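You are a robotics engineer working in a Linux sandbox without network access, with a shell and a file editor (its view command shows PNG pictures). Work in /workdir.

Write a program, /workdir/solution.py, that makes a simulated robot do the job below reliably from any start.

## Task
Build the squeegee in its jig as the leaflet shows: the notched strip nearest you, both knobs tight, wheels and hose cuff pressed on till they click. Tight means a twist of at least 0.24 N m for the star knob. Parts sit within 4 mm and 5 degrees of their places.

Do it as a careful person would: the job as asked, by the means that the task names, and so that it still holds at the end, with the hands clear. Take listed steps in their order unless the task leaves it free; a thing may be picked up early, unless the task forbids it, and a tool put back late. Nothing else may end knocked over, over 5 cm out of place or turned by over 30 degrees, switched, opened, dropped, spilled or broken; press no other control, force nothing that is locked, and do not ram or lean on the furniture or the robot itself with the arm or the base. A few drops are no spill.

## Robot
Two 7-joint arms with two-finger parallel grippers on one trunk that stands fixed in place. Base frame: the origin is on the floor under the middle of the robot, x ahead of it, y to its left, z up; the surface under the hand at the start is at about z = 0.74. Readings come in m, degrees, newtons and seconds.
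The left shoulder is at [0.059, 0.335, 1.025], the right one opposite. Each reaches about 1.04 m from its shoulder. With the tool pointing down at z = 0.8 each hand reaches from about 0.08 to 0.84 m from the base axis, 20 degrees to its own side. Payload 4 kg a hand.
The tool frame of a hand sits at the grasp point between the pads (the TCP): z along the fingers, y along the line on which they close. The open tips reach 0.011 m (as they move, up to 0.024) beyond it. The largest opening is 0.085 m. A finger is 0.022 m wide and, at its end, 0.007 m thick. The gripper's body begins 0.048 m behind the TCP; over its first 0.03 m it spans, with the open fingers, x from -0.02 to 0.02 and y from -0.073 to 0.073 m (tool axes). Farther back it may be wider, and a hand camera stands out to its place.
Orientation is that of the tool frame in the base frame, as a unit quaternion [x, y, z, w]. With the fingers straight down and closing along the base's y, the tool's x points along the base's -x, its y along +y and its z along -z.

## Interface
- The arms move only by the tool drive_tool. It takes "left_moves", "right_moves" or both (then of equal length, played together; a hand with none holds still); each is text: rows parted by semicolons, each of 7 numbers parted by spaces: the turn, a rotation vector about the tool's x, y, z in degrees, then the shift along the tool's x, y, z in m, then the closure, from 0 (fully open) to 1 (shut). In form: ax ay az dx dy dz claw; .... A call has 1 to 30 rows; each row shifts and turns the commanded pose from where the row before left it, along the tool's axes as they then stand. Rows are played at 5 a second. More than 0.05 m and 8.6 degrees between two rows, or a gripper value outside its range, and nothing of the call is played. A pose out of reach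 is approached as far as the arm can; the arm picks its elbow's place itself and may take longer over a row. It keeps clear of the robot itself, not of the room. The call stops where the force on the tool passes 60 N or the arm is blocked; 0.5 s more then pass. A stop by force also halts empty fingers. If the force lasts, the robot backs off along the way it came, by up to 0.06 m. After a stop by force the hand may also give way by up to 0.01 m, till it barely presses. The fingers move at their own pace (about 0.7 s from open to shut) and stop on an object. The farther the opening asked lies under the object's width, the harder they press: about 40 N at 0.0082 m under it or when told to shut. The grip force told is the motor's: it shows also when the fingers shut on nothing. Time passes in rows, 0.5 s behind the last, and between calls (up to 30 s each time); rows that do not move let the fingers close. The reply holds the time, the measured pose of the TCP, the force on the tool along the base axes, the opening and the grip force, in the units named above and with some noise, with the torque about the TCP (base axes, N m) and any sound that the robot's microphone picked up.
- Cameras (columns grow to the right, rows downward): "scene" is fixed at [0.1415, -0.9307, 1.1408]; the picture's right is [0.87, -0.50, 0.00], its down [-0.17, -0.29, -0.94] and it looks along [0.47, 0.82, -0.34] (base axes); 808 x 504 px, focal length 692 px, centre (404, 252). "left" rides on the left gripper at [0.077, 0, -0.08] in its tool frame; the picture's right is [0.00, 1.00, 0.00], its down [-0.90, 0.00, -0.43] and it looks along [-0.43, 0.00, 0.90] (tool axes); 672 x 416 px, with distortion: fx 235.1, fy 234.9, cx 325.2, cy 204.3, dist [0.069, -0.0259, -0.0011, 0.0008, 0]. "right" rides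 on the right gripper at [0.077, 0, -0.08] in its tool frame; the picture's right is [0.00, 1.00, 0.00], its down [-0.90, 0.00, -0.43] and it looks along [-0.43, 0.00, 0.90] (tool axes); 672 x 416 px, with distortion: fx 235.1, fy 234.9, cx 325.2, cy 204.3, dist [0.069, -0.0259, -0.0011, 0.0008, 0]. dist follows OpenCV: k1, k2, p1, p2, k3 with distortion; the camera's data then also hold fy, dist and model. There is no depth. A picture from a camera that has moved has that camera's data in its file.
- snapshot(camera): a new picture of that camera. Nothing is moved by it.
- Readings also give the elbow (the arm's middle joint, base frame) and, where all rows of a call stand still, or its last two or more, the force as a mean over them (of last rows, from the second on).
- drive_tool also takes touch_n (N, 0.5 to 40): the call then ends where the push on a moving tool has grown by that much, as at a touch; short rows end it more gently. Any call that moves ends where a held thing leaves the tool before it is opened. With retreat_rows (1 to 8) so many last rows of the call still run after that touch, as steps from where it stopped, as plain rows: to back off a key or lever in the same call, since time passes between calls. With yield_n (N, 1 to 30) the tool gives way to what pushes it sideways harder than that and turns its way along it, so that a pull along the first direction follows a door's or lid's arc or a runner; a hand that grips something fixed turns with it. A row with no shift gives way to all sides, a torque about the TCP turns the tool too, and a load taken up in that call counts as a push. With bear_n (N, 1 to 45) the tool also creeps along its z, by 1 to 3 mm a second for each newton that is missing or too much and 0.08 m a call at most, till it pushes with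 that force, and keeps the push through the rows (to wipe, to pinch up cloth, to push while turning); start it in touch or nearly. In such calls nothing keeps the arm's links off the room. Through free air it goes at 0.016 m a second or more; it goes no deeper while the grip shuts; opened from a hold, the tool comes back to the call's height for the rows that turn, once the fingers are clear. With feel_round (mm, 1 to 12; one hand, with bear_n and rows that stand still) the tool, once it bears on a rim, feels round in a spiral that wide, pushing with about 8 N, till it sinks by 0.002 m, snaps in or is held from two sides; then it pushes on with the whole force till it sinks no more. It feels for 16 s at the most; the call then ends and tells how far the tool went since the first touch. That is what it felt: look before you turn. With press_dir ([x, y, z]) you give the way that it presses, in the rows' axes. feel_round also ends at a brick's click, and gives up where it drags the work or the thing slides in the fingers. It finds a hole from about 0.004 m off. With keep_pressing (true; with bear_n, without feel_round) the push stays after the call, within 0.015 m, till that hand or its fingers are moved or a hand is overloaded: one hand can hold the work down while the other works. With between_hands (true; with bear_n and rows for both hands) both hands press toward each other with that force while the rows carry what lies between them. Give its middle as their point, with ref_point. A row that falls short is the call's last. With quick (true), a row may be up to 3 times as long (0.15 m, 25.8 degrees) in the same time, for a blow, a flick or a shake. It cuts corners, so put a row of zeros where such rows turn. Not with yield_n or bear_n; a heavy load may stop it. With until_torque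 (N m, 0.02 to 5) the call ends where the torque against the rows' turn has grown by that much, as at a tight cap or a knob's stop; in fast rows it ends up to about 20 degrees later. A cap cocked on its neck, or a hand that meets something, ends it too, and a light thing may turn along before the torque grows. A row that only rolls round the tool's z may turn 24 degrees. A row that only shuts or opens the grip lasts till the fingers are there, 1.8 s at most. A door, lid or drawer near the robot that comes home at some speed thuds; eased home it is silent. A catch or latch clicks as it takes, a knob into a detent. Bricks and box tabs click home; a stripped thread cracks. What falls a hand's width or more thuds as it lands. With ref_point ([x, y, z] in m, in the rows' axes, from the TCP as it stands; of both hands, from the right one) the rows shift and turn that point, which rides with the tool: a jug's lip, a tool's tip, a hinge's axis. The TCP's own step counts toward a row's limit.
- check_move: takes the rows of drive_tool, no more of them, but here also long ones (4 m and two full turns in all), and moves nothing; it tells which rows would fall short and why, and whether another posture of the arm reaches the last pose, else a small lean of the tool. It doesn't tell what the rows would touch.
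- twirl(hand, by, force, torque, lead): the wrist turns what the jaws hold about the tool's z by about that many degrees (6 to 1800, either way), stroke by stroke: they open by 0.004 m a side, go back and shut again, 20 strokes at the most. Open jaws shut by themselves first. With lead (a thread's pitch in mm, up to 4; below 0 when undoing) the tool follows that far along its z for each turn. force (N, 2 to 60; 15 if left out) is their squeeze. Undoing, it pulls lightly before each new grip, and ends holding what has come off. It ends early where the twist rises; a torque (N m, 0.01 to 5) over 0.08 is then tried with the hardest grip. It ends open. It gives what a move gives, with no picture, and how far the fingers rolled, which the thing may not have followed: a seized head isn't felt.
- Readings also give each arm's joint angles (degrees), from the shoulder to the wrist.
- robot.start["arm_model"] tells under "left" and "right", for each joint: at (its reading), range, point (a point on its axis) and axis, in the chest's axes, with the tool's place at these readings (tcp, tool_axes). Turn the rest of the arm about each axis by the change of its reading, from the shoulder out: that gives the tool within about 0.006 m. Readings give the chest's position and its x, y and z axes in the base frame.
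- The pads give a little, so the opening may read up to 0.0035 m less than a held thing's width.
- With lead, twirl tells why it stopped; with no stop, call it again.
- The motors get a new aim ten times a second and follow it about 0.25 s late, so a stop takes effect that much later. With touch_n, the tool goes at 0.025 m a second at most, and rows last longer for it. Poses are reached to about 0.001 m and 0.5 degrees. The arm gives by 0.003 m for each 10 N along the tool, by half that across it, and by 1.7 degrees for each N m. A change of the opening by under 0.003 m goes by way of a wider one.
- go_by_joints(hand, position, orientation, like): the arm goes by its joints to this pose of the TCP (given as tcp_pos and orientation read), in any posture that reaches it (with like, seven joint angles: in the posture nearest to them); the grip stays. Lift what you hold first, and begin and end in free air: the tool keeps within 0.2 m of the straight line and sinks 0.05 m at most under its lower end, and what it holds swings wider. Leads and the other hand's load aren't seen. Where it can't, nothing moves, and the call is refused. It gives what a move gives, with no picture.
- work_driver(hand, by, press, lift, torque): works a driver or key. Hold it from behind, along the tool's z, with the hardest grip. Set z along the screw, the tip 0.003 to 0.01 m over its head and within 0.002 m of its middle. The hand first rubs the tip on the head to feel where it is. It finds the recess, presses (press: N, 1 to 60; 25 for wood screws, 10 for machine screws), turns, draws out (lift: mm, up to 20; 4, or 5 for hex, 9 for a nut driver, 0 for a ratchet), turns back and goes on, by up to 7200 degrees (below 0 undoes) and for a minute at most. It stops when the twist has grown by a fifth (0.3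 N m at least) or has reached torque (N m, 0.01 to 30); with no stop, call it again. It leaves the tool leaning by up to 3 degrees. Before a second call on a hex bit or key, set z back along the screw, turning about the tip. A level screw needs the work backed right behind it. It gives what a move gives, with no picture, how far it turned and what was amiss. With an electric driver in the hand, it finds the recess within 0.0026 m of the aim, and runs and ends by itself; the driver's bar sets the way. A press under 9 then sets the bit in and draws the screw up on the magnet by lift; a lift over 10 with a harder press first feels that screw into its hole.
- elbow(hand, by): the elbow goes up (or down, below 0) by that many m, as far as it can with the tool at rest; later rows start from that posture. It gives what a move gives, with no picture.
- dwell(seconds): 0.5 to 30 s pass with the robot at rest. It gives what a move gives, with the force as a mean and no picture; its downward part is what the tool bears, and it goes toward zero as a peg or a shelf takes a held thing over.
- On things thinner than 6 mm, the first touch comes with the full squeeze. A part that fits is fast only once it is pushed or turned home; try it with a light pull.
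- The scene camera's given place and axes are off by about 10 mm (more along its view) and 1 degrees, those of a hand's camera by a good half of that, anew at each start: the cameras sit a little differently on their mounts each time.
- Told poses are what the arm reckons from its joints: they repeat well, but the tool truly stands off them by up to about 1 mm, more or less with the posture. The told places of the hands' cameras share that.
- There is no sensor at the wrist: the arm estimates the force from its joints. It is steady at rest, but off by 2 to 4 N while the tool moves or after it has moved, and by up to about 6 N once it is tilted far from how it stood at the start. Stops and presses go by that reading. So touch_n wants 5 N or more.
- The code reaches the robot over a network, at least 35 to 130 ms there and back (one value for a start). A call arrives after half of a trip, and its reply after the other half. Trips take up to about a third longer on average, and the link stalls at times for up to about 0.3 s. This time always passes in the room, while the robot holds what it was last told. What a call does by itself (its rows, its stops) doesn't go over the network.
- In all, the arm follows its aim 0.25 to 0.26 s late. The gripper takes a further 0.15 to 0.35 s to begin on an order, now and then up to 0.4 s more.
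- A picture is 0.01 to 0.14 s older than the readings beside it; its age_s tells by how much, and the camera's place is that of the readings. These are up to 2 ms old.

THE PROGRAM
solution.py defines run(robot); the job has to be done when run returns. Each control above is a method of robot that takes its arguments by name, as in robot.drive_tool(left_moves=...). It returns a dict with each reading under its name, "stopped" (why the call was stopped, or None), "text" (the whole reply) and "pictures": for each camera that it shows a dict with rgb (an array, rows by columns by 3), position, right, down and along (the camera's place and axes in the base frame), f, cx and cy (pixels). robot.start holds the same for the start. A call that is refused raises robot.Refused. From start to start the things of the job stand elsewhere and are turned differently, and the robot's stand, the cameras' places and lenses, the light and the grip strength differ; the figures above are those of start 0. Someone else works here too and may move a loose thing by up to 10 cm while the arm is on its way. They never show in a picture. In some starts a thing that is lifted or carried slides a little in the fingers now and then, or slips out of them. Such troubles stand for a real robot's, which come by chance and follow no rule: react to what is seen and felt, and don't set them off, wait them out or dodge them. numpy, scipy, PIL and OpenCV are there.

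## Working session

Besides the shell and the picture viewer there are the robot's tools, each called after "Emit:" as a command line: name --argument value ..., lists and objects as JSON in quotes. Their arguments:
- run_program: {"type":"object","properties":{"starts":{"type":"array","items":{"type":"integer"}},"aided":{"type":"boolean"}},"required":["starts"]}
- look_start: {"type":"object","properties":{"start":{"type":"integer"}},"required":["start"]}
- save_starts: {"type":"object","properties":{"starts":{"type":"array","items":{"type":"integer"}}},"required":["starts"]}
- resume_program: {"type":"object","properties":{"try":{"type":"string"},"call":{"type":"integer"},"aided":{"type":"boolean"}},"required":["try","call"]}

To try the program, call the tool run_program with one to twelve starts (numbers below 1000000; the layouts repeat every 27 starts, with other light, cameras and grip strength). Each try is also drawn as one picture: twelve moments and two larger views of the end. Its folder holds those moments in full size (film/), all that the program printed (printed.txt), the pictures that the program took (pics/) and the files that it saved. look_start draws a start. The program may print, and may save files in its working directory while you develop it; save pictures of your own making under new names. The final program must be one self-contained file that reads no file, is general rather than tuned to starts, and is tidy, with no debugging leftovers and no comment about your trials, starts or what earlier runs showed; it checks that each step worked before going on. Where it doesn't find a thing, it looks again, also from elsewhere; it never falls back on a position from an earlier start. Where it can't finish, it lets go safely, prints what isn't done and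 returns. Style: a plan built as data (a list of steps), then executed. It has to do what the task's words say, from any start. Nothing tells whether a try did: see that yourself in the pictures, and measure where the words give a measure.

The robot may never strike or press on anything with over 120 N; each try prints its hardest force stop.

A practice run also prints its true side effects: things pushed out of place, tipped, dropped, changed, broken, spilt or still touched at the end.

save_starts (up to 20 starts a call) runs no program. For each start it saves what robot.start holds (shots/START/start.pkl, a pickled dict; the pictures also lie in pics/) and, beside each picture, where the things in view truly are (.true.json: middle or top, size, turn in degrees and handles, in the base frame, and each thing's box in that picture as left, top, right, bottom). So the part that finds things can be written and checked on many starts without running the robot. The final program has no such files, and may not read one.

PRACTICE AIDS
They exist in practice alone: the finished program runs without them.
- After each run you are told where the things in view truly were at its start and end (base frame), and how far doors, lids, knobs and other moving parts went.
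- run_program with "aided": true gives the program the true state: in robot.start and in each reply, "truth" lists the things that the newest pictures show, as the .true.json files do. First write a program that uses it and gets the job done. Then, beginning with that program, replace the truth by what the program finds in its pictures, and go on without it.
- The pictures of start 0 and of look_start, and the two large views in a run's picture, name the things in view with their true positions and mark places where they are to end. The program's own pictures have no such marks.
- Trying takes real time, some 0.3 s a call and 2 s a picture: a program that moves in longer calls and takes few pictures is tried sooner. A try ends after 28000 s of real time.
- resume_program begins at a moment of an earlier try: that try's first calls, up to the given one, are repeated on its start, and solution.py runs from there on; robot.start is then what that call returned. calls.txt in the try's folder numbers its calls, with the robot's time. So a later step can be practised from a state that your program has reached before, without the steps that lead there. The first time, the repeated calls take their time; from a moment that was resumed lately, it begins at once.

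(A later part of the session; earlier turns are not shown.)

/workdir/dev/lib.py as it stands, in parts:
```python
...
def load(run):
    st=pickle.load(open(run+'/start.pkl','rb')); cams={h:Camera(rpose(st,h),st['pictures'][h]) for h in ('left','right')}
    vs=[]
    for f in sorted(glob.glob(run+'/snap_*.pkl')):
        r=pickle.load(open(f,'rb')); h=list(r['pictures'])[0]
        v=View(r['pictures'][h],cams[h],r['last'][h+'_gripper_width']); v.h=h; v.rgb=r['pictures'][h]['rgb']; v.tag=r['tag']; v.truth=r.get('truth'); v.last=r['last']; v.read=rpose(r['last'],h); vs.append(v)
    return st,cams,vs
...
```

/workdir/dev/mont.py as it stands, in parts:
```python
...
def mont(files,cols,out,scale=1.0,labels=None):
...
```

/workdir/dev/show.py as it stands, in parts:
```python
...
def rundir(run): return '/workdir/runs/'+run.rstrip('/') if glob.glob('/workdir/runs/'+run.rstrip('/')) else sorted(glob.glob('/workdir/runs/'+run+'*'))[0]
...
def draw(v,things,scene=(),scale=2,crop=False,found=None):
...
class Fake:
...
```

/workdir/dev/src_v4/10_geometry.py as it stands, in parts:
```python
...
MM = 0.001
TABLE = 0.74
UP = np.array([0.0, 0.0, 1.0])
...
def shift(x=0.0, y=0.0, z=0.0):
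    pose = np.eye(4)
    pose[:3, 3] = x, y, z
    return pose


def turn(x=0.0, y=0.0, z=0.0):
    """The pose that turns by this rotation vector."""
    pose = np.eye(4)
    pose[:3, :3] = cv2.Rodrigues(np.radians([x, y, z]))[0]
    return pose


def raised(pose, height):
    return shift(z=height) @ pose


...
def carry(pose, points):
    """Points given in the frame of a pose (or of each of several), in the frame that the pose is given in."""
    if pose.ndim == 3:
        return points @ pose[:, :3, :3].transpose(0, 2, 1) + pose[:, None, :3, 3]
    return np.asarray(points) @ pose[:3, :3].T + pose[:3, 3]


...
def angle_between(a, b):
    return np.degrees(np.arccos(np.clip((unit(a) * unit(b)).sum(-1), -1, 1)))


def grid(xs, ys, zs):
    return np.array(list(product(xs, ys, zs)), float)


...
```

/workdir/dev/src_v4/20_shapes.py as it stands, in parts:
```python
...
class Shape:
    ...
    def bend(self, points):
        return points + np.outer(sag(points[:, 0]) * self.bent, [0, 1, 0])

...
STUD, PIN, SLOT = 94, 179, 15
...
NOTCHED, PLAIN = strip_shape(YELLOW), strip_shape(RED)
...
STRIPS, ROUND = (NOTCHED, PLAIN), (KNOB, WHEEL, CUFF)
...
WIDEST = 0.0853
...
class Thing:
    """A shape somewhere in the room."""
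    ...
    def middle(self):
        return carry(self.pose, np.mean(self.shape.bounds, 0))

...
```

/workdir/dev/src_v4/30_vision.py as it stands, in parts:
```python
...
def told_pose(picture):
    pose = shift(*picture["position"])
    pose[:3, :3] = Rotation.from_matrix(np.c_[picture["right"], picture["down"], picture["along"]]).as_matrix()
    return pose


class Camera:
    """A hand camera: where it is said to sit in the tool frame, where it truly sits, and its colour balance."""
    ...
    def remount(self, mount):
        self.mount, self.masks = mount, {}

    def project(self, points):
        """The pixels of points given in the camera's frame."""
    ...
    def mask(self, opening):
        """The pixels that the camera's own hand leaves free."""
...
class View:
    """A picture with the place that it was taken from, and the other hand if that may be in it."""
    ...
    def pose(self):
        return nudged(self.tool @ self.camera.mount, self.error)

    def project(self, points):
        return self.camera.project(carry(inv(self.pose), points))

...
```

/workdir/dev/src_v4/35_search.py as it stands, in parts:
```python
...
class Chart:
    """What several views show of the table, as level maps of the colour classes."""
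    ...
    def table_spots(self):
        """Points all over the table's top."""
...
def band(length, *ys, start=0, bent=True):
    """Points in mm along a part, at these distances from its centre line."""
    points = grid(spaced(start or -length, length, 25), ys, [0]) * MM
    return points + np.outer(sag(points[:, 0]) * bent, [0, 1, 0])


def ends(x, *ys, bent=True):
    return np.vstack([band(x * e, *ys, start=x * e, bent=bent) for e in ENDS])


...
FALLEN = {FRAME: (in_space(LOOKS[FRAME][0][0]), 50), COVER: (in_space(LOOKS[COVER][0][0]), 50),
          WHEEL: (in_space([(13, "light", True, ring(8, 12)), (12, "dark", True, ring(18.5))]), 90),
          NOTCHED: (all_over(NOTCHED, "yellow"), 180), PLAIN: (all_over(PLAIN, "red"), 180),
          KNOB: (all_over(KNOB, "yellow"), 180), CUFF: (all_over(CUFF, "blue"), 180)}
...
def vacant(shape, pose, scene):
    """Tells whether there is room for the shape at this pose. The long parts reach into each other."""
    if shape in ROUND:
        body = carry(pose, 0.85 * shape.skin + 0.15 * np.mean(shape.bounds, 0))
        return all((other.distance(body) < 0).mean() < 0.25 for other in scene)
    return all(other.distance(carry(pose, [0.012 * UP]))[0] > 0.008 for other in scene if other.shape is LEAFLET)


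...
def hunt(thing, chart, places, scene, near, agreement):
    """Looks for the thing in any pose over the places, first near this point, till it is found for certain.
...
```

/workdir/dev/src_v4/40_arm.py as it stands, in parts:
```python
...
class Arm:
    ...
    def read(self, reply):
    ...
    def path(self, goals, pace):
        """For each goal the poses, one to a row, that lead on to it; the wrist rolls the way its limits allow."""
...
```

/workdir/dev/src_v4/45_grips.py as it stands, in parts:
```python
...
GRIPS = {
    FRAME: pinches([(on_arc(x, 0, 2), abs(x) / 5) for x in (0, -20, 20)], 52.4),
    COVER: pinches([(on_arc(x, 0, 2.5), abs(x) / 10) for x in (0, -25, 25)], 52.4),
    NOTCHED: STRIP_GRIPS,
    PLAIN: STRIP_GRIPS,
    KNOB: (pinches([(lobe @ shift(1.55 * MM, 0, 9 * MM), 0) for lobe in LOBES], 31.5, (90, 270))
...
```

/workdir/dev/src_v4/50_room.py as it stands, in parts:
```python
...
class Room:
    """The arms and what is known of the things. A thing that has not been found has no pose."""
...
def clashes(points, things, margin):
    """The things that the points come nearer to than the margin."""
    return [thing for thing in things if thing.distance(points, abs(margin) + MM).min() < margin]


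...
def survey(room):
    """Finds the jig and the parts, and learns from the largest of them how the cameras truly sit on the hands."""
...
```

View /workdir/dev/m.png

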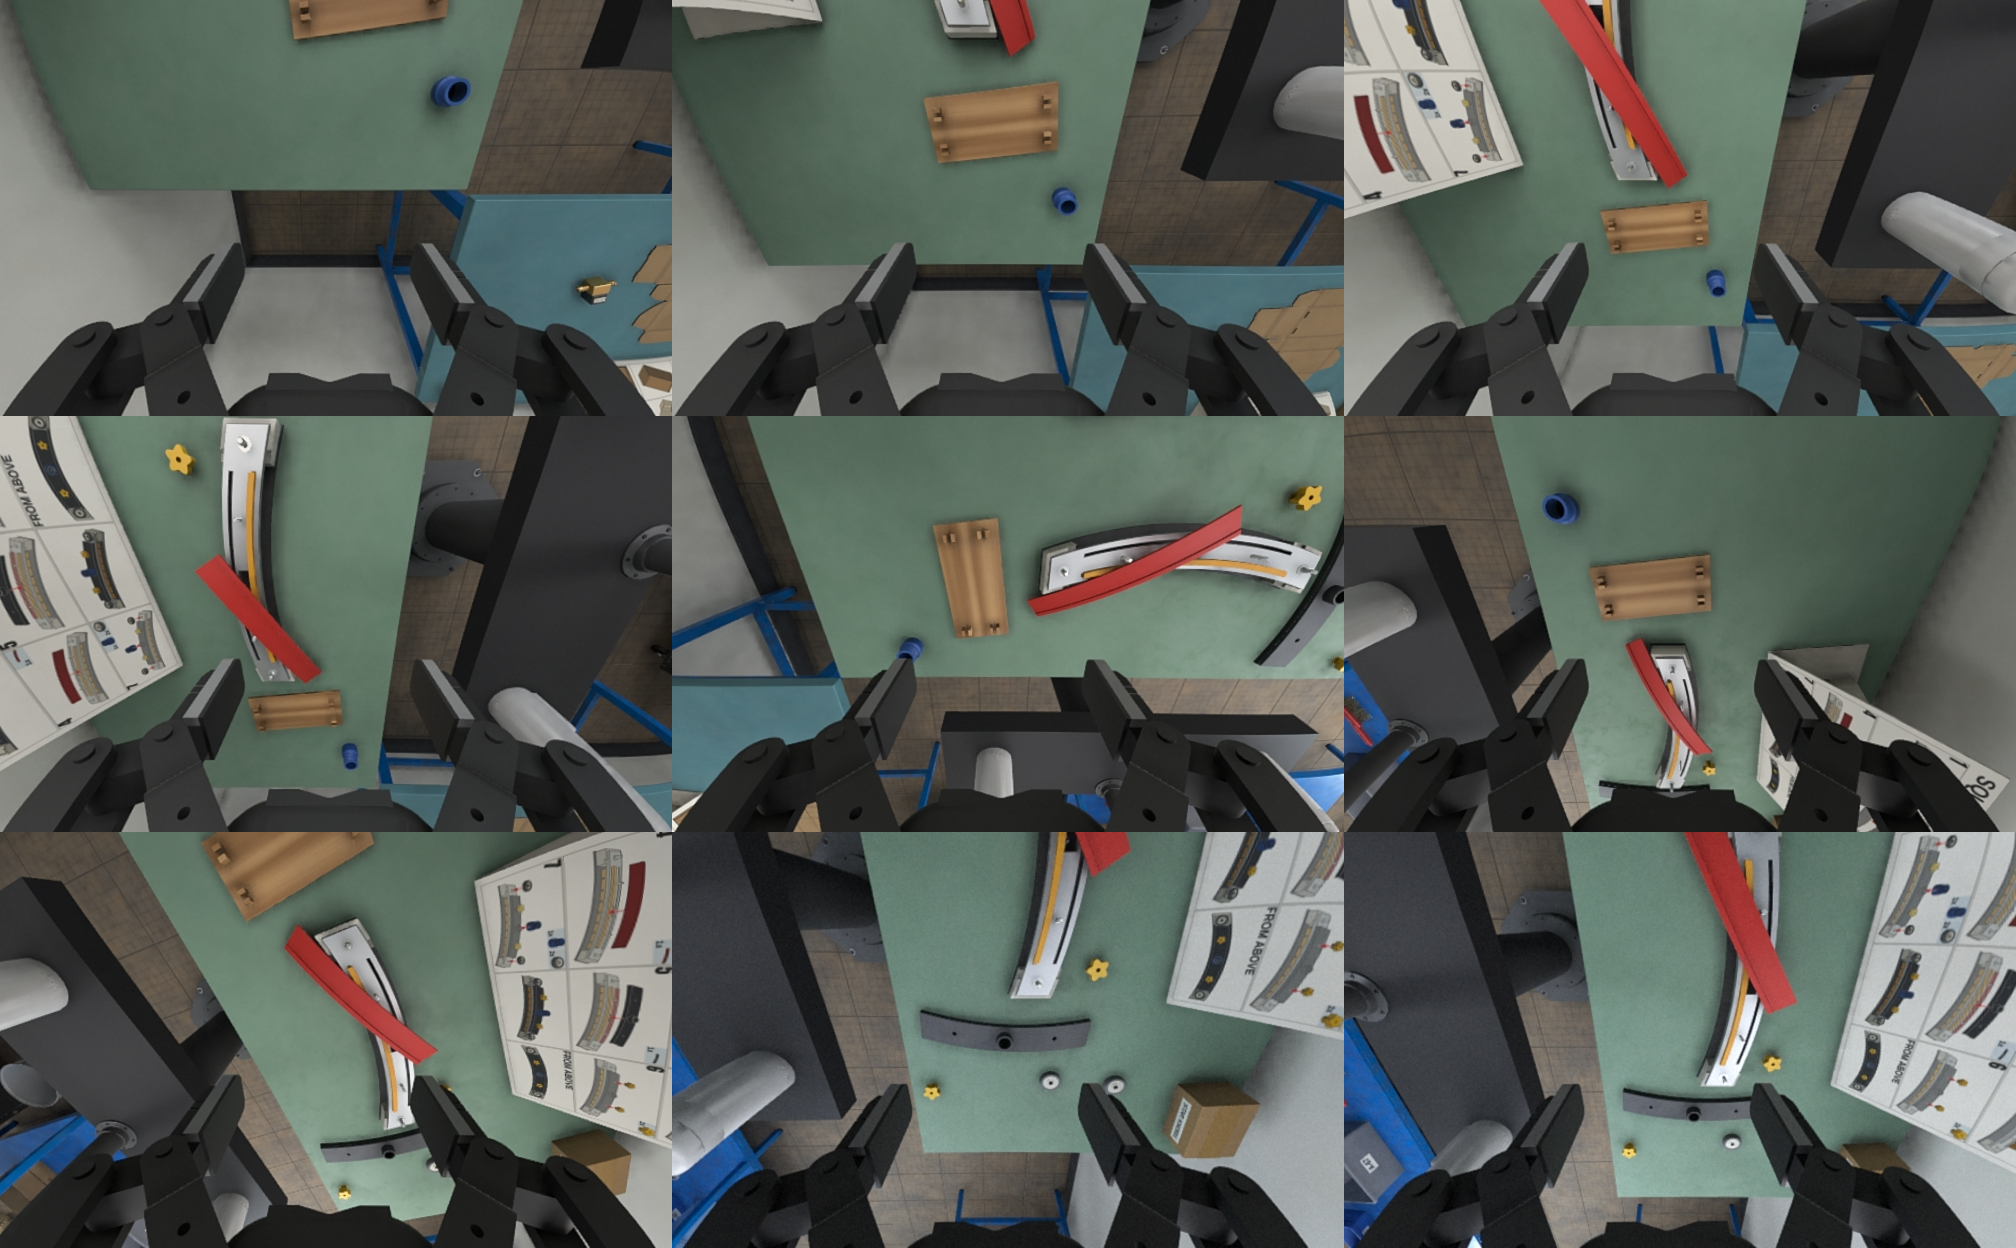

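```bash
cd /workdir && cat > dev/p1.py <<'EOF'
# rebuild a room offline from the plain pictures of a final-build run
import sys,time,json,os; sys.path.insert(0,'/workdir/dev')
from show import *
import show
from PIL import Image
def pic(run,name):
    d=json.load(open(rundir(run)+'/pics/%s.json'%name)); d['rgb']=np.array(Image.open(rundir(run)+'/pics/%s.png'%name).convert('RGB')); return d
def names(run): return sorted(os.path.basename(f)[:-4] for f in glob.glob(rundir(run)+'/pics/*.png') if not os.path.basename(f).startswith('000'))
st0=pickle.load(open(sorted(glob.glob('/workdir/shots/*/start.pkl'))[0],'rb'))
def rebuild(run):
    rb=Fake(); rb.start=st0; room=Room(rb)
    for a in room.arms:
        told=a.camera.told; p=pic(run,'000_'+a.name)
        a.camera=Camera(told_pose(p)@inv(told),p)
    N=names(run)
    def view(n):
        a=room.arms['right' in n]; p=pic(run,n); v=View(p,a.camera,WIDEST,[]); v.rgb=p['rgb']; v.h=a.name; return v
    vs=[view(n) for n in N[:14]]; close=[[view(n) for n in N[14:17]],[view(n) for n in N[17:20]]]
    show.scan=lambda room: vs
    show.look=lambda *a:close.pop(0); show.park=lambda *a:0
    survey(room)
    return room,view,N
if __name__=='__main__':
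    room,view,N=rebuild('027_start101')
    for t in room.scene: print(t.name,t.middle*1e3)
    print(N)
    pickle.dump(({t.name:t.pose for t in room.scene},{a.name:(a.camera.mount,a.camera.gain,a.camera.told) for a in room.arms}),open('/tmp/r101.pkl','wb'))
EOF
time python3 dev/p1.py; cat src/70_job.py
```

```text
jig [587.71  39.76 759.  ]
leaflet [913.05  25.77 857.99]
rack [540.  362.5 752.5]
frame [467.64  23.45 758.  ]
cover [ 529.77 -244.45  755.5 ]
notched strip [670.37 184.48 753.43]
plain strip [538.94 387.78 766.56]
cuff [410.82 495.13 762.  ]
first knob [646.91 -38.74 751.5 ]
second knob [ 380.26 -373.53  751.5 ]
first wheel [ 627.13 -355.55  746.5 ]
second wheel [ 761.87 -365.34  746.5 ]
['010_left', '012_left', '015_left', '017_left', '020_left', '022_left', '025_left', '029_right', '031_right', '033_right', '036_right', '038_right', '041_right', '043_right', '048_left', '050_left', '052_left', '056_right', '059_right', '061_right', '066_right', '068_right', '071_right', '088_left', '090_left', '092_left', '101_left', '104_right', '105_left', '114_left', '116_left', '118_left', '120_left', '123_left', '138_right', '139_left', '141_right', '156_right', '158_left', '159_right', '179_left', '181_left', '183_left', '185_left', '187_left', '199_left', '201_left', '204_left', '206_left', '208_left', '210_left', '212_left', '216_right', '218_right', '220_right', '222_right', '224_right', '226_right', '228_right', '233_left', '235_left', '237_left', '239_left', '241_left', '243_left', '245_left', '249_right', '251_right', '253_right', '255_right', '257_right', '259_right', '261_right', '265_left', '267_left', '269_left', '271_left', '273_left', '275_left', '277_left', '280_right', '282_right', '284_right', '287_right', '289_right', '291_right', '293_right', '297_left',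 '299_left', '301_left', '303_left', '305_left', '307_left', '309_left', '312_right', '314_right', '316_right', '318_right', '321_right', '323_right', '325_right', '328_left', '330_left', '332_left', '334_left', '336_left', '339_left', '341_left', '344_right', '346_right', '348_right', '350_right', '352_right', '354_right', '356_right', '360_left', '362_left', '364_left', '366_left', '368_left', '370_left', '372_left', '375_right', '377_right', '379_right', '381_right', '383_right', '385_right', '388_right', '391_left', '393_left', '395_left', '397_left', '399_left', '401_left', '403_left', '406_right', '409_right', '411_right', '413_right', '415_right', '417_right', '419_right', '423_left', '425_left', '427_left', '429_left', '431_left', '433_left', '435_left', '438_right', '440_right', '442_right', '444_right', '446_right', '448_right', '450_right', '454_left', '456_left', '458_left', '460_left', '462_left', '464_left', '466_left', '469_right', '471_right', '473_right', '475_right', '477_right', '479_right', '482_right', '485_left', '487_left', '489_left', '491_left', '493_left', '496_left', '498_left', '501_right', '503_right', '505_right', '507_right', '509_right', '511_right', '513_right', '516_left', '518_left', '520_left', '522_left', '525_left', '527_left', '529_left', '532_right', '534_right', '536_right', '538_right', '540_right', '542_right', '544_right', '548_left', '550_left', '552_left', '554_left', '556_left', '558_left', '560_left', '563_right', '565_right', '567_right', '569_right', '571_right', '573_right', '575_right', '579_left', '581_left', '583_left', '585_left', '587_left', '589_left', '591_left', '594_right', '596_right', '598_right', '600_right', '602_right', '604_right', '606_right', '610_left', '612_left', '614_left', '616_left', '618_left', '620_left',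 '622_left', '625_right', '627_right', '629_right', '631_right', '633_right', '635_right', '637_right']


# ---------------------------------------------------------------- putting parts in their places

# A part, what it goes on, its pose there, from what height over that it is lowered, and what joins the two.
Joint = namedtuple("Joint", "part base seat height join")

ROOM_FOR_THE_WORK = Shape(Box(both(207), both(32), (0, 28)), Box(both(207), both(48), (28, 120)), bent=True)
PROBES = [np.eye(4), np.eye(4), *(shift(0, MM * s) for s in ENDS), *(shift(1.2 * MM * s) for s in ENDS),
          *(turn(z=0.4 * s) for s in ENDS)]


def clear_jig(room, spared):
    """Puts aside the loose parts that lie where the squeegee is to be built, but for the spared one."""
    work = Thing("work", ROOM_FOR_THE_WORK, room.things["jig"].pose)
    for part in sorted(set(room.loose) & set(room.scene) - {spared}, key=lambda part: -part.middle[2]):
        if clashes(carry(part.pose, part.shape.skin), [work], 0):
            put_aside(room, part)


def lower(arm, tool, force):
    """Goes down to the tool pose or till the part bears. Gives the height that is left."""
    arm.go(raised(tool, -1.5 * MM), pace=0.002, touch_n=force, pressing=True)
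    return arm.pose[2, 3] - tool[2, 3]


def thread(arm, tool, force, leeway):
    """Lowers the part into its place, and feels for the way if it bears on something. Tells whether it is down."""
    if lower(arm, tool, force) > leeway:
        arm.play([arm.aim] * 3, bear_n=force, feel_round=4)
        lower(arm, raised(arm.pose, tool[2, 3] - arm.pose[2, 3]), force)
    return arm.pose[2, 3] - tool[2, 3] < leeway


def lay(room, arm, tool):
    """Lays the part down in its place."""
    return thread(arm, tool, 9, 2.5 * MM)


# How a strip goes in: the depth of its leading end, how far that keeps from the slot's end and how far it is
# swung aside, in mm, and the strip's slant.
DIPS = [(-4, 3, 0, 4), (-1, 3, 2.5, 4), (1.5, 3, -2.5, 4), (4, 3, 2.5, 4), (6, 3, -2, 4), (8, 2, 1.5, 4),
        (10, 0, -1.2, 4), *((depth, 0, 1.2 * (-1) ** (depth // 2), 4) for depth in range(12, 28, 2)), (27, 0, 0, 0)]


def slot(room, arm, tool):
    """Dips one end of a strip into its slot and sinks the rest in after it, swaying it so that it finds the way."""
    def dips(end):
        return [tool @ arm.in_hand @ on_arc(-inset * end, aside, 35 - depth) @ shift(0.15 * end) @ turn(y=slant * end)
                @ shift(-0.15 * end) @ inv(arm.in_hand) for depth, inset, aside, slant in DIPS]

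    seen_end = np.sign((room.other(arm).shoulder - arm.shoulder) @ arm.held.pose[:3, 0])
    first, *steps = dips(seen_end if np.isfinite(arm.strain(*dips(seen_end))) else -seen_end)
    arm.settle(first)
    return not arm.go(*steps, pace=0.002, touch_n=12, pressing=True) and lower(arm, tool, 9) < 2.5 * MM


def click(room, arm, tool):
    """Presses the part on till it clicks."""
    if thread(arm, tool, 10, 6 * MM):
        lower(arm, raised(arm.pose, -0.025), 7 if arm.clicked else 14)
    return arm.clicked and arm.pose[2, 3] - tool[2, 3] < 3 * MM


def screw(room, arm, tool):
    """Sets the knob on its stud and turns it tight."""
    started = raised(tool, 6 * MM)
    if arm.pose[2, 3] > started[2, 3] + 2 * MM and not thread(arm, started, 7, 1.7 * MM):
        return False
    park(room, room.other(arm))
    knob, arm.held = arm.held, None
    for _ in range(6):
        arm.read(room.robot.twirl(hand=arm.name, by=1800, force=15, torque=0.4, lead=1.0))
        arm.aim, arm.opening = arm.pose, arm.width
        if "rose to the torque asked for" in arm.reply["text"]:
            knob.pose = tool @ arm.in_hand
            return True
        if "nothing" in arm.reply["text"]:
            break
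    arm.let_go()
    raise Trouble(f"the {knob.name} does not get tight")


def choose_seat(room, arm, base, seats, height):
    """Of the held part's poses on its base, the one that the hand reaches best and has room at."""
    tools = base.pose @ np.array(seats) @ inv(arm.in_hand)
    costs = arm.strain(raised(tools, height)) + angle_between(tools[:, :3, 0], arm.pose[:3, 0]) / 400
    fingers = gripper(arm.grip.width + 10 * MM).skin
    others = [thing for thing in room.scene if thing is not arm.held]
    for margin in (5, 3, 1):
        for i in np.argsort(costs)[:np.isfinite(costs).sum()]:
            if not clashes(carry(raised(tools[i], 3 * MM), fingers), others, margin * MM):
                return seats[i]
    raise Trouble(f"the hand has no room to put the {arm.held.name} in")


def line_up(room, arm, base, seat, side_views):
    """Measures the held part and its base, which has some play in the jig. Gives the tool pose that seats the part."""
    part = arm.held
    freedom = slack((2, 2, 2), (3, 3, 1)) if part.shape in ROUND else slack((4, 1, 3), (1, 4, 0.6))
    measure_held(room, arm, side_views, freedom, base)
    if part.shape not in ROUND or angle_between(part.pose[:3, 2], UP) > 6:
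        return base.pose @ seat @ inv(arm.in_hand)
    return shift(*carry(base.pose @ seat, 8 * MM * UP) - carry(part.pose, 8 * MM * UP)) @ arm.pose


def bring_in(room, arm, joint, seat):
    """Carries the held part over its seat and joins it there, while the other hand looks on."""
    part, base, helper = arm.held, room.things[joint.base], room.other(arm)
    travel(room, arm, [arm.lifted(base.pose @ seat @ inv(arm.in_hand), joint.height + 0.015)])
    nearby = carry(base.pose, base.shape.edges[0])
    nearby = nearby[norm(nearby - part.middle, axis=1) < norm(np.ptp(part.shape.bounds, axis=0)) / 2 + 0.06]
    points = np.vstack([outline(part), nearby[::len(nearby) // 15 + 1]])
    side_views = look(room, helper, points, earlier=[snapshot(room, arm)])
    for probe in PROBES:
        tool = line_up(room, arm, base, seat @ probe, side_views)
        arm.settle(raised(tool, joint.height))
        if joint.join(room, arm, tool):
            return
        arm.reach(arm.lifted(arm.aim, tool[2, 3] + joint.height + 0.01 - arm.aim[2, 3]), pace=0.005)
        side_views = [snapshot(room, helper)]
    raise Trouble(f"the {part.name} does not go in")


def misfit(part, seat):
    """How far the worst point of the part lies from where it would in this seat: sideways, and in height."""
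    points = np.outer([0, 0.02], UP) if part.shape in ROUND else part.shape.skin
    miss = carry(part.pose, points) - carry(seat, points)
    return norm(miss[:, :2], axis=1).max(), abs(miss[:, 2]).max()


def sits(part, seat, height=3 * MM):
    return part.pose is not None and np.less(misfit(part, seat), (5 * MM, height)).all()


def put_in(room, joint):
    """Fetches a part and joins it to its base. One that is on its pin already is not lifted if it can be helped."""
    part, base = room.things[joint.part], room.things[joint.base]
    seats = [joint.seat @ turn(z=twist) for twist in range(0, 360, 18 if part.shape in ROUND else 360)]
    clear_jig(room, part)
    arm, seat = fetch(room, part, raised(base.pose @ np.array(seats), joint.height)), base.pose @ joint.seat
    on_its_pin = part.shape in ROUND and sits(part, seat, 10 * MM)
    if not (on_its_pin and joint.join(room, arm, raised(arm.pose, seat[2, 3] - part.pose[2, 3]))):
        bring_in(room, arm, joint, choose_seat(room, arm, base, seats, joint.height))
    if part.shape in ROUND:
        room.built.add(part)
    had_clicked = arm.clicked
    arm.let_go()
    if had_clicked and not arm.clicked:
        room.built.discard(part)
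        raise Trouble(f"the {part.name} has come off again")


def install(room, joint):
    """Puts a part in its place and checks that it sits there. What has been fastened is only checked again."""
    part, base = room.things[joint.part], room.things[joint.base]
    if part in room.loose and (part.shape in ROUND or not sits(part, base.pose @ joint.seat)):
        put_in(room, joint)
    freedom, seat = slack(3, (3, 3, 15) if part.shape in ROUND else (3, 2, 2)), base.pose @ joint.seat
    seen = best_fit(inspect(room, part), part, [(part.pose, freedom)], room.scene, 0.45, [room.things["jig"]])
    if not (seen and sits(part, seat)):
        raise Trouble(f"the {part.name} does not sit in its place")
    off = inv(seat) @ part.pose
    part.pose = seat @ shift(*off[:2, 3]) @ turn(z=bearing(off[:3, 0]))
    room.built.add(part)


def withdraw(room):
    """Sets down what is still held and takes both hands clear of the table."""
    for arm in sorted(room.arms, key=lambda arm: arm.held is not None):
        if arm.held:
            try:
                set_down(room, arm)
            except Trouble:
                if arm.held and room.setbacks < 3:
                    raise
        if arm.held:
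            arm.go(raised(arm.aim, TABLE - arm.aim[2, 3]), pace=0.004, touch_n=7, pressing=True)
            arm.let_go()
        park(room, arm)


# ---------------------------------------------------------------- the job

THINGS = {"jig": JIG, "leaflet": LEAFLET, "rack": RACK, "frame": FRAME, "cover": COVER,
          "notched strip": NOTCHED, "plain strip": PLAIN, "cuff": CUFF,
          "first knob": KNOB, "second knob": KNOB, "first wheel": WHEEL, "second wheel": WHEEL}

PLAN = [
    ("find the jig and the parts", survey),
    ("lay the frame into the jig", install, Joint("frame", "jig", shift(z=32 * MM), 0.012, lay)),
    ("put the notched strip into the near slot", install,
     Joint("notched strip", "frame", shift(0, -SLOT * MM, -23 * MM), 0.045, slot)),
    ("put the plain strip into the far slot", install,
     Joint("plain strip", "frame", shift(0, SLOT * MM, -23 * MM), 0.045, slot)),
    ("lay the cover on", install, Joint("cover", "frame", shift(z=12 * MM), 0.030, lay)),
    ("screw the first knob tight", install, Joint("first knob", "cover", on_arc(STUD, 0, 15), 0.014, screw)),
    ("screw the second knob tight", install, Joint("second knob", "cover", on_arc(-STUD, 0, 15), 0.014, screw)),
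    ("press the first wheel on", install, Joint("first wheel", "frame", on_arc(PIN, 0, 13), 0.025, click)),
    ("press the second wheel on", install, Joint("second wheel", "frame", on_arc(-PIN, 0, 13), 0.025, click)),
    ("press the hose cuff on", install, Joint("cuff", "cover", shift(z=15 * MM), 0.021, click)),
    ("take the hands clear", withdraw),
]
TRIES = 8


def carry_out(room, words, action, *arguments):
    """Does one step. If it goes wrong, frees the hands, looks over the table and tries again. Tells if it worked."""
    for room.setbacks in range(TRIES):
        try:
            if room.setbacks and action is install:
                withdraw(room)
                take_stock(room, scan(room))
            action(room, *arguments)
            return True
        except Exception as trouble:
            print(f"Trying to {words}: {trouble}.")
    return False


def run(robot):
    room = Room(robot)
    for done, step in enumerate(PLAN):
        if not carry_out(room, *step):
            carry_out(room, *PLAN[-1])
            print("Not done: " + "; ".join(words for words, *_ in PLAN[done:-1]) + ".")
            return
    print("The squeegee is built.")
real	0m25.076s
user	0m24.929s
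sys	0m0.420s
```

```bash
cd /workdir && cat > dev/p2.py <<'EOF'
import sys; sys.path.insert(0,'/workdir/dev')
from p1 import *
run='027_start101'
P,C=pickle.load(open('/tmp/r101.pkl','rb'))
rb=Fake(); rb.start=st0; room=Room(rb)
for a in room.arms:
    m,g,told=C[a.name]; p=pic(run,'000_'+a.name); a.camera=Camera(told_pose(p)@inv(told),p); a.camera.remount(m); a.camera.gain=g
for k,p in P.items(): room.things[k].pose=p
T=room.things; T['frame'].pose=T['jig'].pose@shift(z=.032); T['notched strip'].pose=T['frame'].pose@shift(0,-SLOT*MM,-.023)
room.built={T['frame'],T['notched strip']}; room.handled=set(GRIPS)
N=names(run); i=N.index('199_left')
def view(n):
    a=room.arms['right' in n]; p=pic(run,n); v=View(p,a.camera,WIDEST,[]); v.rgb=p['rgb']; v.h=a.name; return v
vs=[view(n) for n in N[i:i+14]]
part=T['plain strip']; part.pose=None
ch=Chart(vs)
pattern,steep=FALLEN[part.shape]
blobs=ch.blobs('red',ch.table_spots[::3],room.scene)
print([(len(b),b.mean(0)*1e3) for b in blobs])
_fit=show.fit
def fit2(views,slacks,*a,**k):
    r=_fit(views,slacks,*a,**k)
    for t in slacks: print('fit',t.name,'%.2f'%r[t],t.middle*1e3,'z',t.pose[:3,2],'x',t.pose[:3,0], 'vac',vacant(t.shape,t.pose,set(room.scene)-{t}))
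    res.append((r[part],part.pose))
    return r
res=[]
show.fit=fit2
print(hunt(part,ch,ch.table_spots[::3],room.scene,[.5,0,TABLE],0))
part.pose=max(res,key=lambda r:r[0])[1]
mont([draw(v,[part],room.scene,2.2,crop=True,found=3) for v in vs[2:7]+[vs[10]]],3,'/workdir/dev/m.png',1,list(range(6)))
EOF
time python3 dev/p2.py
```

```text
[(1426, array([570.68, 132.98, 790.64]))]
fit plain strip 0.14 [564.94 125.49 795.29] z [-0.14  0.39  0.91] x [ 0.42 -0.81  0.41] vac True
fit plain strip 0.20 [572.19 133.39 794.93] z [-0.   -0.2  -0.98] x [ 0.46 -0.87  0.18] vac True
fit plain strip 0.15 [569.88 129.13 794.82] z [-0.04  0.23  0.97] x [-0.44  0.87 -0.22] vac True
fit plain strip 0.21 [570.53 129.37 780.34] z [-0.33 -0.01  0.94] x [-0.49  0.86 -0.16] vac True
fit plain strip 0.16 [564.63 126.53 797.43] z [ 0.25 -0.34 -0.91] x [-0.44  0.79 -0.42] vac True
fit plain strip 0.18 [564.18 126.58 794.25] z [-0.23  0.35  0.91] x [ 0.43 -0.8   0.42] vac True
0
real	0m4.616s
user	0m4.791s
sys	0m0.152s
```

View /workdir/dev/m.png

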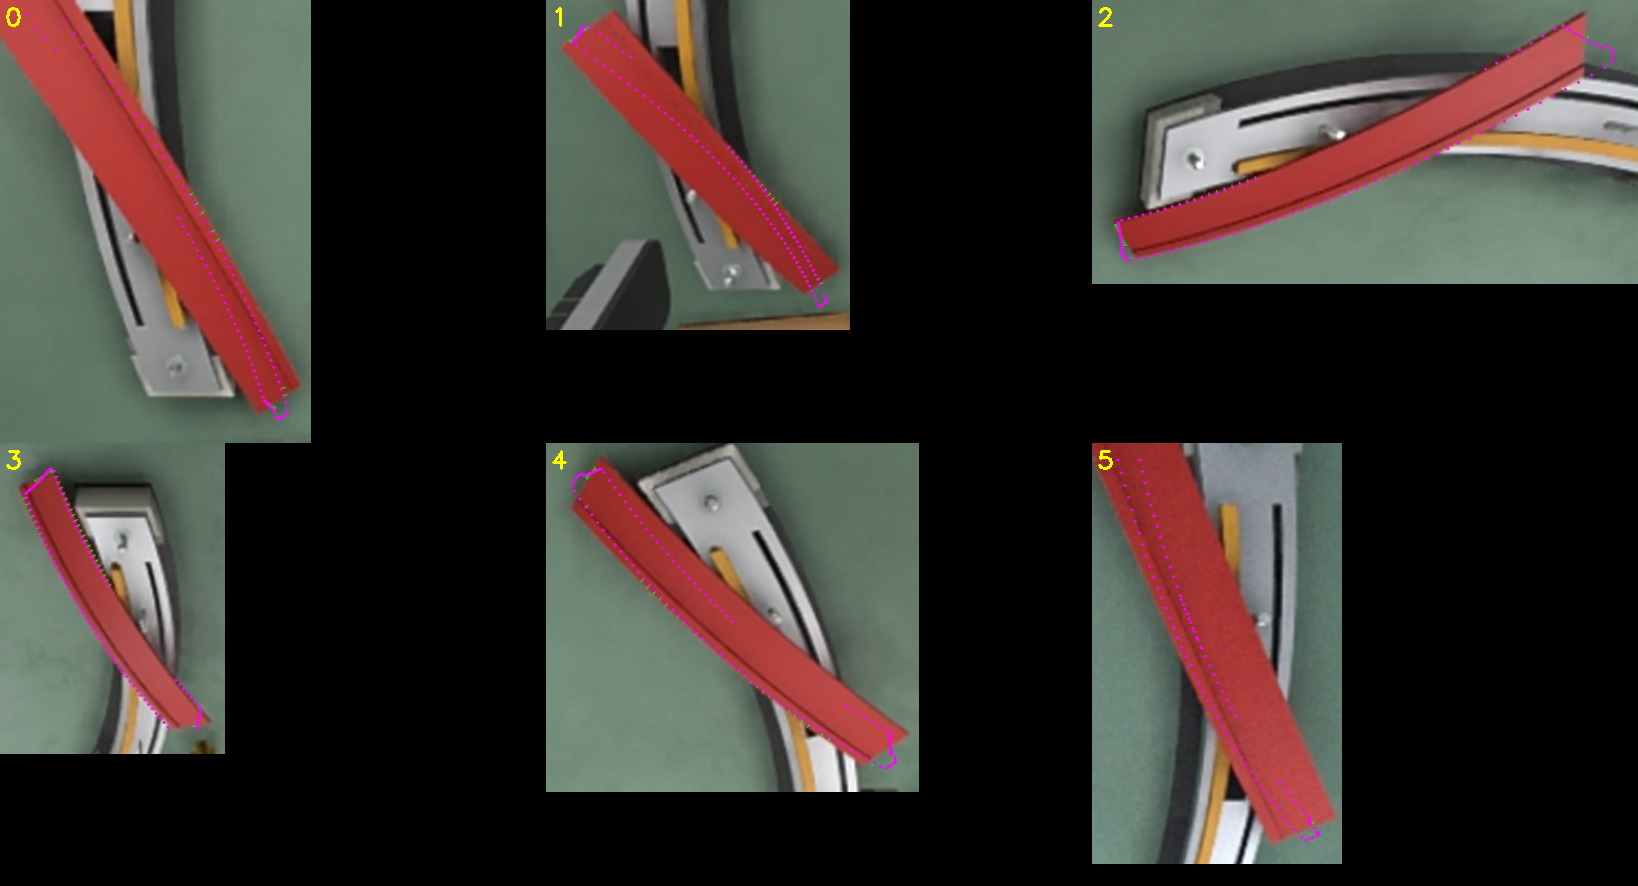

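```bash
cd /workdir && cat src/20_shapes.py | sed -n 1,202p
```

```text
# ---------------------------------------------------------------- shapes
# Sizes in mm. x runs along a part, y to its convex side, z up from its underside.

ARC = 0.6

# Mixes of red, green and blue in which a face stands out from what lies behind it.
LIGHT, DARK = (0.5, 0, 0.5), (0, -1, 0)
YELLOW, RED, BLUE = (0.3, 0.5, -0.8), (0.8, -0.8, 0), (-0.5, -0.4, 0.9)


def sag(x):
    """How far the squeegee's centre line has bent away, this far from its middle."""
    return np.sqrt(ARC ** 2 - np.minimum(np.square(x), 0.06)) - ARC


def on_arc(x, y, z):
    """The pose x mm along the centre line, y mm beside it and z mm over it."""
    return shift(x * MM, sag(x * MM) + y * MM, z * MM) @ turn(z=-np.degrees(np.arcsin(x * MM / ARC)))


def spaced(low, high, spacing):
    """Even points from low to high, the ends included."""
    return np.linspace(low, high, int(np.ceil((high - low) / spacing)) + 1)


class Box:
    """A block, or a hole in one. Its edges are looked for only if it has a tone."""

    def __init__(self, x, y, z, tone=None, hole=False):
        self.low, self.high = np.sort([x, y, z]).T * MM
        self.tone, self.hole = tone, hole

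    def gaps(self, x, y, z):
        return [np.maximum(low - v, v - high) for low, high, v in zip(self.low, self.high, (x, y, z))]

    def skin(self, spacing):
        points = grid(*(spaced(low, high, spacing) for low, high in zip(self.low, self.high)))
        return points[np.max(self.gaps(*points.T), 0) > -1e-6]

    def edges(self):
        """Points on the edges, each with the normals of its two faces."""
        for along, a, b in ((0, 2, 1), (1, 2, 0), (2, 0, 1)):
            length = self.high[along] - self.low[along]
            marks = spaced(self.low[along], self.high[along], 6 * MM if length > 0.06 else 3 * MM)
            for side_a, side_b in product((-1, 1), repeat=2):
                if not self.hole or (a, side_a) == (2, 1):
                    first, second = np.eye(3)[a] * side_a, np.eye(3)[b] * side_b
                    for mark in (marks[1:] + marks[:-1]) / 2:
                        point = np.where(first + second > 0, self.high, self.low)
                        point[along] = mark
                        yield point, first, -second if self.hole else second


class Post:
    """An upright cylinder on the centre line, or a bore; it may have five lobes."""

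    def __init__(self, radius, z, x=0, tone=None, hole=False, lobes=0):
        self.radius, self.z, self.x, self.lobes = radius * MM, np.multiply(z, MM), x * MM, lobes * MM
        self.tone, self.hole = tone, hole

    def gaps(self, x, y, z):
        radius = self.radius + (self.lobes and self.lobes * np.cos(5 * np.arctan2(y, x)))
        return [np.hypot(x - self.x, y) - radius, np.maximum(self.z[0] - z, z - self.z[1])]

    def rim(self, spacing):
        angle = spaced(0, 2 * np.pi, min(spacing / self.radius, 0.5))[1:]
        out = np.c_[np.cos(angle), np.sin(angle), 0 * angle]
        radius, slope = self.radius + self.lobes * np.cos(5 * angle), -5 * self.lobes * np.sin(5 * angle)
        normals = unit(out * radius[:, None] - np.cross(UP, out) * slope[:, None])
        return out * radius[:, None] + [self.x, 0, 0], normals

    def skin(self, spacing):
        return np.vstack([self.rim(spacing)[0] + z * UP for z in spaced(*self.z, spacing)])

    def edges(self):
        points, normals = self.rim(2 * MM)
        flanks = (unit(normals + np.roll(normals, step, 0)) for step in (1, -1))
        for point, normal, before, after in zip(points, normals, *flanks):
            yield point + self.z[1] * UP, UP, -normal if self.hole else normal
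            if not self.hole:
                yield point + self.z[0] * UP, -UP, normal
                yield from ((point + z * UP, before, after) for z in spaced(*self.z, 2.5 * MM)[1:-1])


class Shape:
    """A set of boxes and posts. A bent one follows the squeegee's arc; of a soft one only the outline shows."""

    def __init__(self, *pieces, bent=False, soft=False):
        self.pieces, self.bent, self.soft = pieces, bent, soft
        self.solids = [piece for piece in pieces if not piece.hole]
        self.lathed = all(isinstance(piece, Post) and not piece.lobes for piece in pieces)

    def bend(self, points):
        return points + np.outer(sag(points[:, 0]) * self.bent, [0, 1, 0])

    def distance(self, points):
        """How far the points, in the shape's frame, lie outside of it."""
        x, y, z = np.moveaxis(points, -1, 0)
        y = y - sag(x) * self.bent
        gaps = (np.array(solid.gaps(x, y, z)) for solid in self.solids)
        return np.min([norm(np.maximum(gap, 0), axis=0) + np.minimum(gap.max(0), 0) for gap in gaps], 0)

    @cached_property
    def skin(self):
        """Points all over the surface."""
        return self.bend(np.vstack([solid.skin(max(6 * MM, norm(np.ptp(solid.skin(1), axis=0)) / 40))
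                                    for solid in self.solids]))

    @cached_property
    def bounds(self):
        return self.skin.min(0), self.skin.max(0)

    @cached_property
    def edges(self):
        """Arrays of edge points, the normals of their two faces, their tones and whether they rim a hole."""
        rows = [(*edge, piece.tone, piece.hole) for piece in self.pieces if piece.tone for edge in piece.edges()]
        points, first, second, tones, holes = map(np.array, zip(*rows))
        across = 0.3 * MM * (first - second)
        bare = np.minimum(*(self.distance(self.bend(points + step)) for step in (across, -across))) > 0
        slope = points[:, 0] / (ARC + sag(points[:, 0])) * self.bent
        first, second = (unit(normal + np.outer(slope * normal[:, 1], [1, 0, 0])) for normal in (first, second))
        return [array[bare | holes] for array in (self.bend(points), first, second, tones, holes)]


def both(size):
    return -size, size


def strip_shape(tone):
    return Shape(Box(both(150), both(4.5), (35, 43), tone), Box(both(150), both(1.7), (0, 35), tone),
                 bent=True, soft=True)


STUD, PIN, SLOT = 94, 179, 15
ENDS = (-1, 1)

JIG = Shape(Box(both(207), both(36), (0, 6), DARK),
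            *(Box((162.4 * e, 207.1 * e), both(33), (6, 32), LIGHT) for e in ENDS),
            *(Box((201.4 * e, 207.1 * e), both(33), (32, 38), LIGHT) for e in ENDS),
            *(Box((175 * e, 201.4 * e), (27.3 * s, 33 * s), (32, 38), LIGHT) for e in ENDS for s in ENDS), bent=True)
FRAME = Shape(Box(both(200), both(26), (0, 12), LIGHT), Box(both(20), both(8), (0, 12), LIGHT, hole=True),
              *(Box(both(151.5), (SLOT * s - 2.6, SLOT * s + 2.6), (0, 12), LIGHT, hole=True) for s in ENDS),
              *(Post(3, (12, 36), STUD * e) for e in ENDS), *(Post(4, (12, 33), PIN * e) for e in ENDS), bent=True)
NOTCHED, PLAIN = strip_shape(YELLOW), strip_shape(RED)
COVER = Shape(Box(both(155), both(26), (0, 15), DARK), Post(15.5, (15, 31)),
              Post(12, (15, 31), 0, LIGHT, hole=True),
              *(Post(4, (0, 15), STUD * e, LIGHT, hole=True) for e in ENDS), bent=True)
KNOB = Shape(Post(14.6, (11, 23), 0, YELLOW, lobes=2.7), Post(9, (0, 11), 0, YELLOW),
             Post(3.2, (0, 23), 0, YELLOW, hole=True), soft=True)
WHEEL = Shape(Post(22, (0, 12)), Post(15.6, (11.9, 13), 0, LIGHT), Post(4.5, (0, 13.8), 0, LIGHT, hole=True))
CUFF = Shape(Post(20.4, (0, 18), 0, BLUE), Post(17, (18, 44), 0, BLUE), Post(12.9, (0, 44), 0, BLUE, hole=True),
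             soft=True)
STRIPS, ROUND = (NOTCHED, PLAIN), (KNOB, WHEEL, CUFF)
LEAFLET = Shape(Box(both(220), (-3, 70), (0, 335)))
RACK = Shape(Box(both(106), both(53), (0, 6)), *(Box((68 * e, 92 * e), both(42), (6, 25)) for e in ENDS))

WIDEST = 0.0853


def fingertip(opening):
    """How far the fingertips reach beyond the TCP at this opening."""
    return np.interp(opening, [0.017, 0.034, 0.051, 0.068, 0.0853], [0.0242, 0.0232, 0.0208, 0.0167, 0.011])


def gripper(opening):
    """The hand in its tool frame: pads, fingers, knuckles, body and camera."""
    return gripper_of(round(opening / MM))


@lru_cache
def gripper_of(millimetres):
    gap, tip = millimetres / 2, fingertip(millimetres * MM) / MM
    pieces = []
    for s in ENDS:
        pieces += [Box(both(11), (gap * s, (gap + 7) * s), (tip - 38, tip)),
                   Box(both(9), ((gap + 7) * s, (gap + 13) * s), (tip - 38, tip - 10)),
                   Box(both(14), (gap * s, (gap + 26) * s), (tip - 62, tip - 38))]
    return Shape(*pieces, Box(both(20), both(gap + 31), (-85, -48)), Box(both(40), both(40), (-300, -80)),
                 Box((40, 105), both(25), (-125, -72)))


class Thing:
    """A shape somewhere in the room."""

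    def __init__(self, name, shape, pose=None):
        self.name, self.shape, self.pose = name, shape, pose

    @property
    def middle(self):
        return carry(self.pose, np.mean(self.shape.bounds, 0))

    def distance(self, points, beyond=0.03):
        """How far the points lie from it; all greater distances are given as `beyond`."""
        local = carry(inv(self.pose), points)
        low, high = self.shape.bounds
        near = ((local > low - beyond) & (local < high + beyond)).all(-1)
        distances = np.full(near.shape, float(beyond))
        if near.any():
            distances[near] = np.minimum(self.shape.distance(local[near]), beyond)
        return distances
```

```bash
cd /workdir && cat dev/cases.py | head -40; cat dev/h6.py; cat dev/sub.py
```

```text
# builds dev/cases.pkl: for each scan after a slip: run, snaps, name, true centre, best pose by brute force
import sys,re; sys.path.insert(0,'/workdir/dev')
from h2 import *
import os
C=pickle.load(open('/workdir/dev/cases.pkl','rb')) if os.path.exists('/workdir/dev/cases.pkl') else {}
for run in sys.argv[1:]:
    S,N=scans(run); last=0; name=None; slips=[]
    for l in open(rundir(run)+'/log.txt'):
        w=l.split()
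        if w and w[0]=='snap': last=int(w[1])
        m=re.match(r' *TROUBLE the (.*) slipped',l)
        if m and (last,m[1]) not in slips: slips.append((last,m[1]))
    for last,name in slips:
        ns=next((s for s in S if s[0]>last),None)
        if ns is None or (run,ns[0]) in C: continue
        vs=[snap(run,n) for n in ns]; room=room_at(run,ns[0]); t=room.things[name]; drop=t.middle
        key=name.replace('first ','').replace('second ','').replace(' strip',' rubber'); tt=[c for n,c in truth(vs).items() if key in n and 'carton' not in n]
        tt=[c for c in tt if all(norm(o.middle-c)>.012 for o in room.scene if o is not t and o.shape is t.shape)]
        if not tt: print(run,name,'no truth'); continue
        c=tt[0]; scene=[o for o in room.scene if o is not t]; near=sorted(vs,key=lambda v:norm(v.pose[:3,3]-c))[:6]; ch=Chart(vs); mid=np.mean(t.shape.bounds,0)
        P=np.tile(np.eye(4),(4000,1,1)); P[:,:3,:3]=Rotation.random(4000,random_state=0).as_matrix(); P[:,:3,3]=c-P[:,:3,:3]@mid
        if t.shape in(FRAME,COVER,WHEEL): P=P[P[:,2,2]>.8]
        sc=ch.score(FALLEN[t.shape][0],P); best=(0,None)
        for p in P[np.argsort(-sc)[:25]]:
            t.pose=p
            for _ in range(2): a=fit(near,{t:slack(5,8)},scene,(8,6,4,2,1.5))[t]
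            for v in vs: v.error=np.zeros(6)
            if a>best[0] and norm(t.middle-c)<.009: best=a,t.pose
        C[run,ns[0]]=dict(run=run,ns=ns,name=name,c=c,pose=best[1],drop=drop); t.pose=best[1]
        print(run,ns[0],name,'drop',(drop*1e3).round(),'lands',c*1e3,'agree %.2f'%best[0],*(() if t.pose is None else ('tilt %.0f'%angle_between(t.pose[:3,2],UP),'score %.2f'%ch.score(FALLEN[t.shape][0],t.pose[None])[0])),flush=True)
pickle.dump(C,open('/workdir/dev/cases.pkl','wb'))
# find() on the recorded falls
import sys,time; sys.path.insert(0,'/workdir/dev')
import show
from show import *
C=pickle.load(open('/workdir/dev/cases.pkl','rb')); keys=sorted(C)
sel=keys[int(sys.argv[1])::2] if sys.argv[1].isdigit() and len(sys.argv[1])==1 else [k for k in keys if any(a in k[0] for a in sys.argv[1:])]
_bf=show.best_fit; out=[]
def bf(*a,**k):
    r=_bf(*a,**k); out.append('%.2f'%r); return r
show.best_fit=bf
for k in sel:
    c=C[k]; vs=[snap(c['run'],n) for n in c['ns']]; room=room_at(c['run'],c['ns'][0]); t=room.things[c['name']]; last=t.pose; t.pose=None; out.clear(); t0=time.time()
    find(t,Chart(vs),room.scene,[last],True)
    r='NONE' if t.pose is None else 'err %.0f axis %.0f'%(norm(t.middle-c['c'])*1e3,angle_between(t.pose[:3,2],c['pose'][:3,2]))
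    print(k,c['name'],'tilt %.0f:'%angle_between(c['pose'][:3,2],UP),r,*out,'%.0fs'%(time.time()-t0),flush=True)
def sub(f,a,b,c=1):
    f='/workdir/src/'+f if '/' not in f else f
    s=open(f).read(); assert s.count(a)>=1,(f,a); open(f,'w').write(s.replace(a,b,c))
def between(f,a,z,b):
    f='/workdir/src/'+f if '/' not in f else f
    s=open(f).read(); i=s.index(a); j=s.index(z,i) if z else len(s); open(f,'w').write(s[:i]+b+s[j:])
```

```bash
cd /workdir && cat > dev/p3.py <<'EOF'
# hunt() on strips painted into recorded scans at random poses, and on the real fall of 101
import sys; sys.path.insert(0,'/workdir/dev')
from p1 import *
run='027_start101'
P,C=pickle.load(open('/tmp/r101.pkl','rb'))
rb=Fake(); rb.start=st0; room=Room(rb)
for a in room.arms:
    m,g,told=C[a.name]; p=pic(run,'000_'+a.name); a.camera=Camera(told_pose(p)@inv(told),p); a.camera.remount(m); a.camera.gain=g
for k,p in P.items(): room.things[k].pose=p
N=names(run)
def view(n,paint=None):
    a=room.arms['right' in n]; p=pic(run,n); v=View(p,a.camera,WIDEST,[])
    if paint is not None:
        m=np.zeros((416*3,672*3),np.uint8); xs=np.linspace(-150,150,21)
        for x0,x1 in zip(xs,xs[1:]):
            for w,z in ((4.5,(35,43)),(1.7,(0,35))):
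                q=carry(paint.pose,PLAIN.bend(grid([x0,x1],[-w,w],z)*MM))
                if carry(inv(v.pose),q)[:,2].min()<.03: continue
                cv2.fillConvexPoly(m,cv2.convexHull((((v.project(q)+.5)*3-.5)*8).round().astype(np.int32)),255,cv2.LINE_8,3)
        al=cv2.GaussianBlur(cv2.resize(m,(672,416),interpolation=cv2.INTER_AREA)/255.,(0,0),.6)[...,None]*a.camera.mask(WIDEST)[...,None]
        p['rgb']=(p['rgb']*(1-al)+al*np.array((190,60,60) if paint.shape is PLAIN else (215,160,55))).astype(np.uint8); v=View(p,a.camera,WIDEST,[])
    v.rgb=p['rgb']; v.h=a.name; return v
if len(sys.argv)>3: exec(open(sys.argv[3]).read())
ok=0
for seed in range(int(sys.argv[1]),int(sys.argv[2])):
    rng=np.random.default_rng(seed); shape=STRIPS[seed%4>0]
    roll,pitch=rng.uniform(-180,180),rng.uniform(-18,18)
    t=Thing('x',shape,shift(rng.uniform(.48,.62),rng.uniform(-.15,.12),0)@turn(z=rng.uniform(0,360))@turn(y=pitch)@turn(x=roll)@shift(z=-.02))
    t.pose=raised(t.pose,TABLE+rng.uniform(0,.02)-carry(t.pose,shape.skin)[:,2].min())
    while clashes(carry(t.pose,shape.skin),room.scene,0): t.pose=raised(t.pose,.002)
    vs=[view(n,t) for n in N[:14]]; part=Thing('p',shape); t0=time.time()
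    ch=Chart(vs); a=hunt(part,ch,ch.table_spots[::3],room.scene,t.middle+.03,0)
    good=bool(a) and norm(part.middle-t.middle)<.004 and angle_between(part.pose[:3,2],t.pose[:3,2])<8; ok+=good
    if not good: print(seed,'roll %.0f pitch %.0f z %.0f'%(roll,pitch,t.middle[2]*1e3),'%.2f'%a,a and ('%.0f mm %.0f deg'%(norm(part.middle-t.middle)*1e3,angle_between(part.pose[:3,2],t.pose[:3,2]))),'%.0fs'%(time.time()-t0),flush=True)
print('ok',ok)
EOF
cat > /tmp/v1.py <<'EOF'
def so(colour):
    inside=np.vstack([band(144,0)+z*MM*UP for z in (4,22,39)])
    halo=np.vstack([*(band(144,0)+z*MM*UP for z in (-7,50)),*(ends(158,0)+z*MM*UP for z in (4,16,28,39))])
    return [(colour,True,inside),(colour,False,halo)],180
FALLEN[NOTCHED],FALLEN[PLAIN]=so('yellow'),so('red')
EOF
(OMP_NUM_THREADS=1 python3 dev/p3.py 0 40 > /tmp/a.txt 2>&1 &  OMP_NUM_THREADS=1 python3 dev/p3.py 0 40 /tmp/v1.py > /tmp/b.txt 2>&1; wait); cat /tmp/a.txt; echo; cat /tmp/b.txt
```

```text
12 roll -90 pitch 16 z 803 0.00 0 11s
21 roll 101 pitch 4 z 787 0.98 1 mm 179 deg 4s
24 roll -61 pitch -3 z 773 0.00 0 15s
30 roll -95 pitch -3 z 788 0.00 0 11s
36 roll -115 pitch -4 z 785 0.00 0 13s
ok 35

24 roll -61 pitch -3 z 773 0.00 0 16s
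36 roll -115 pitch -4 z 785 0.00 0 13s
ok 38
```

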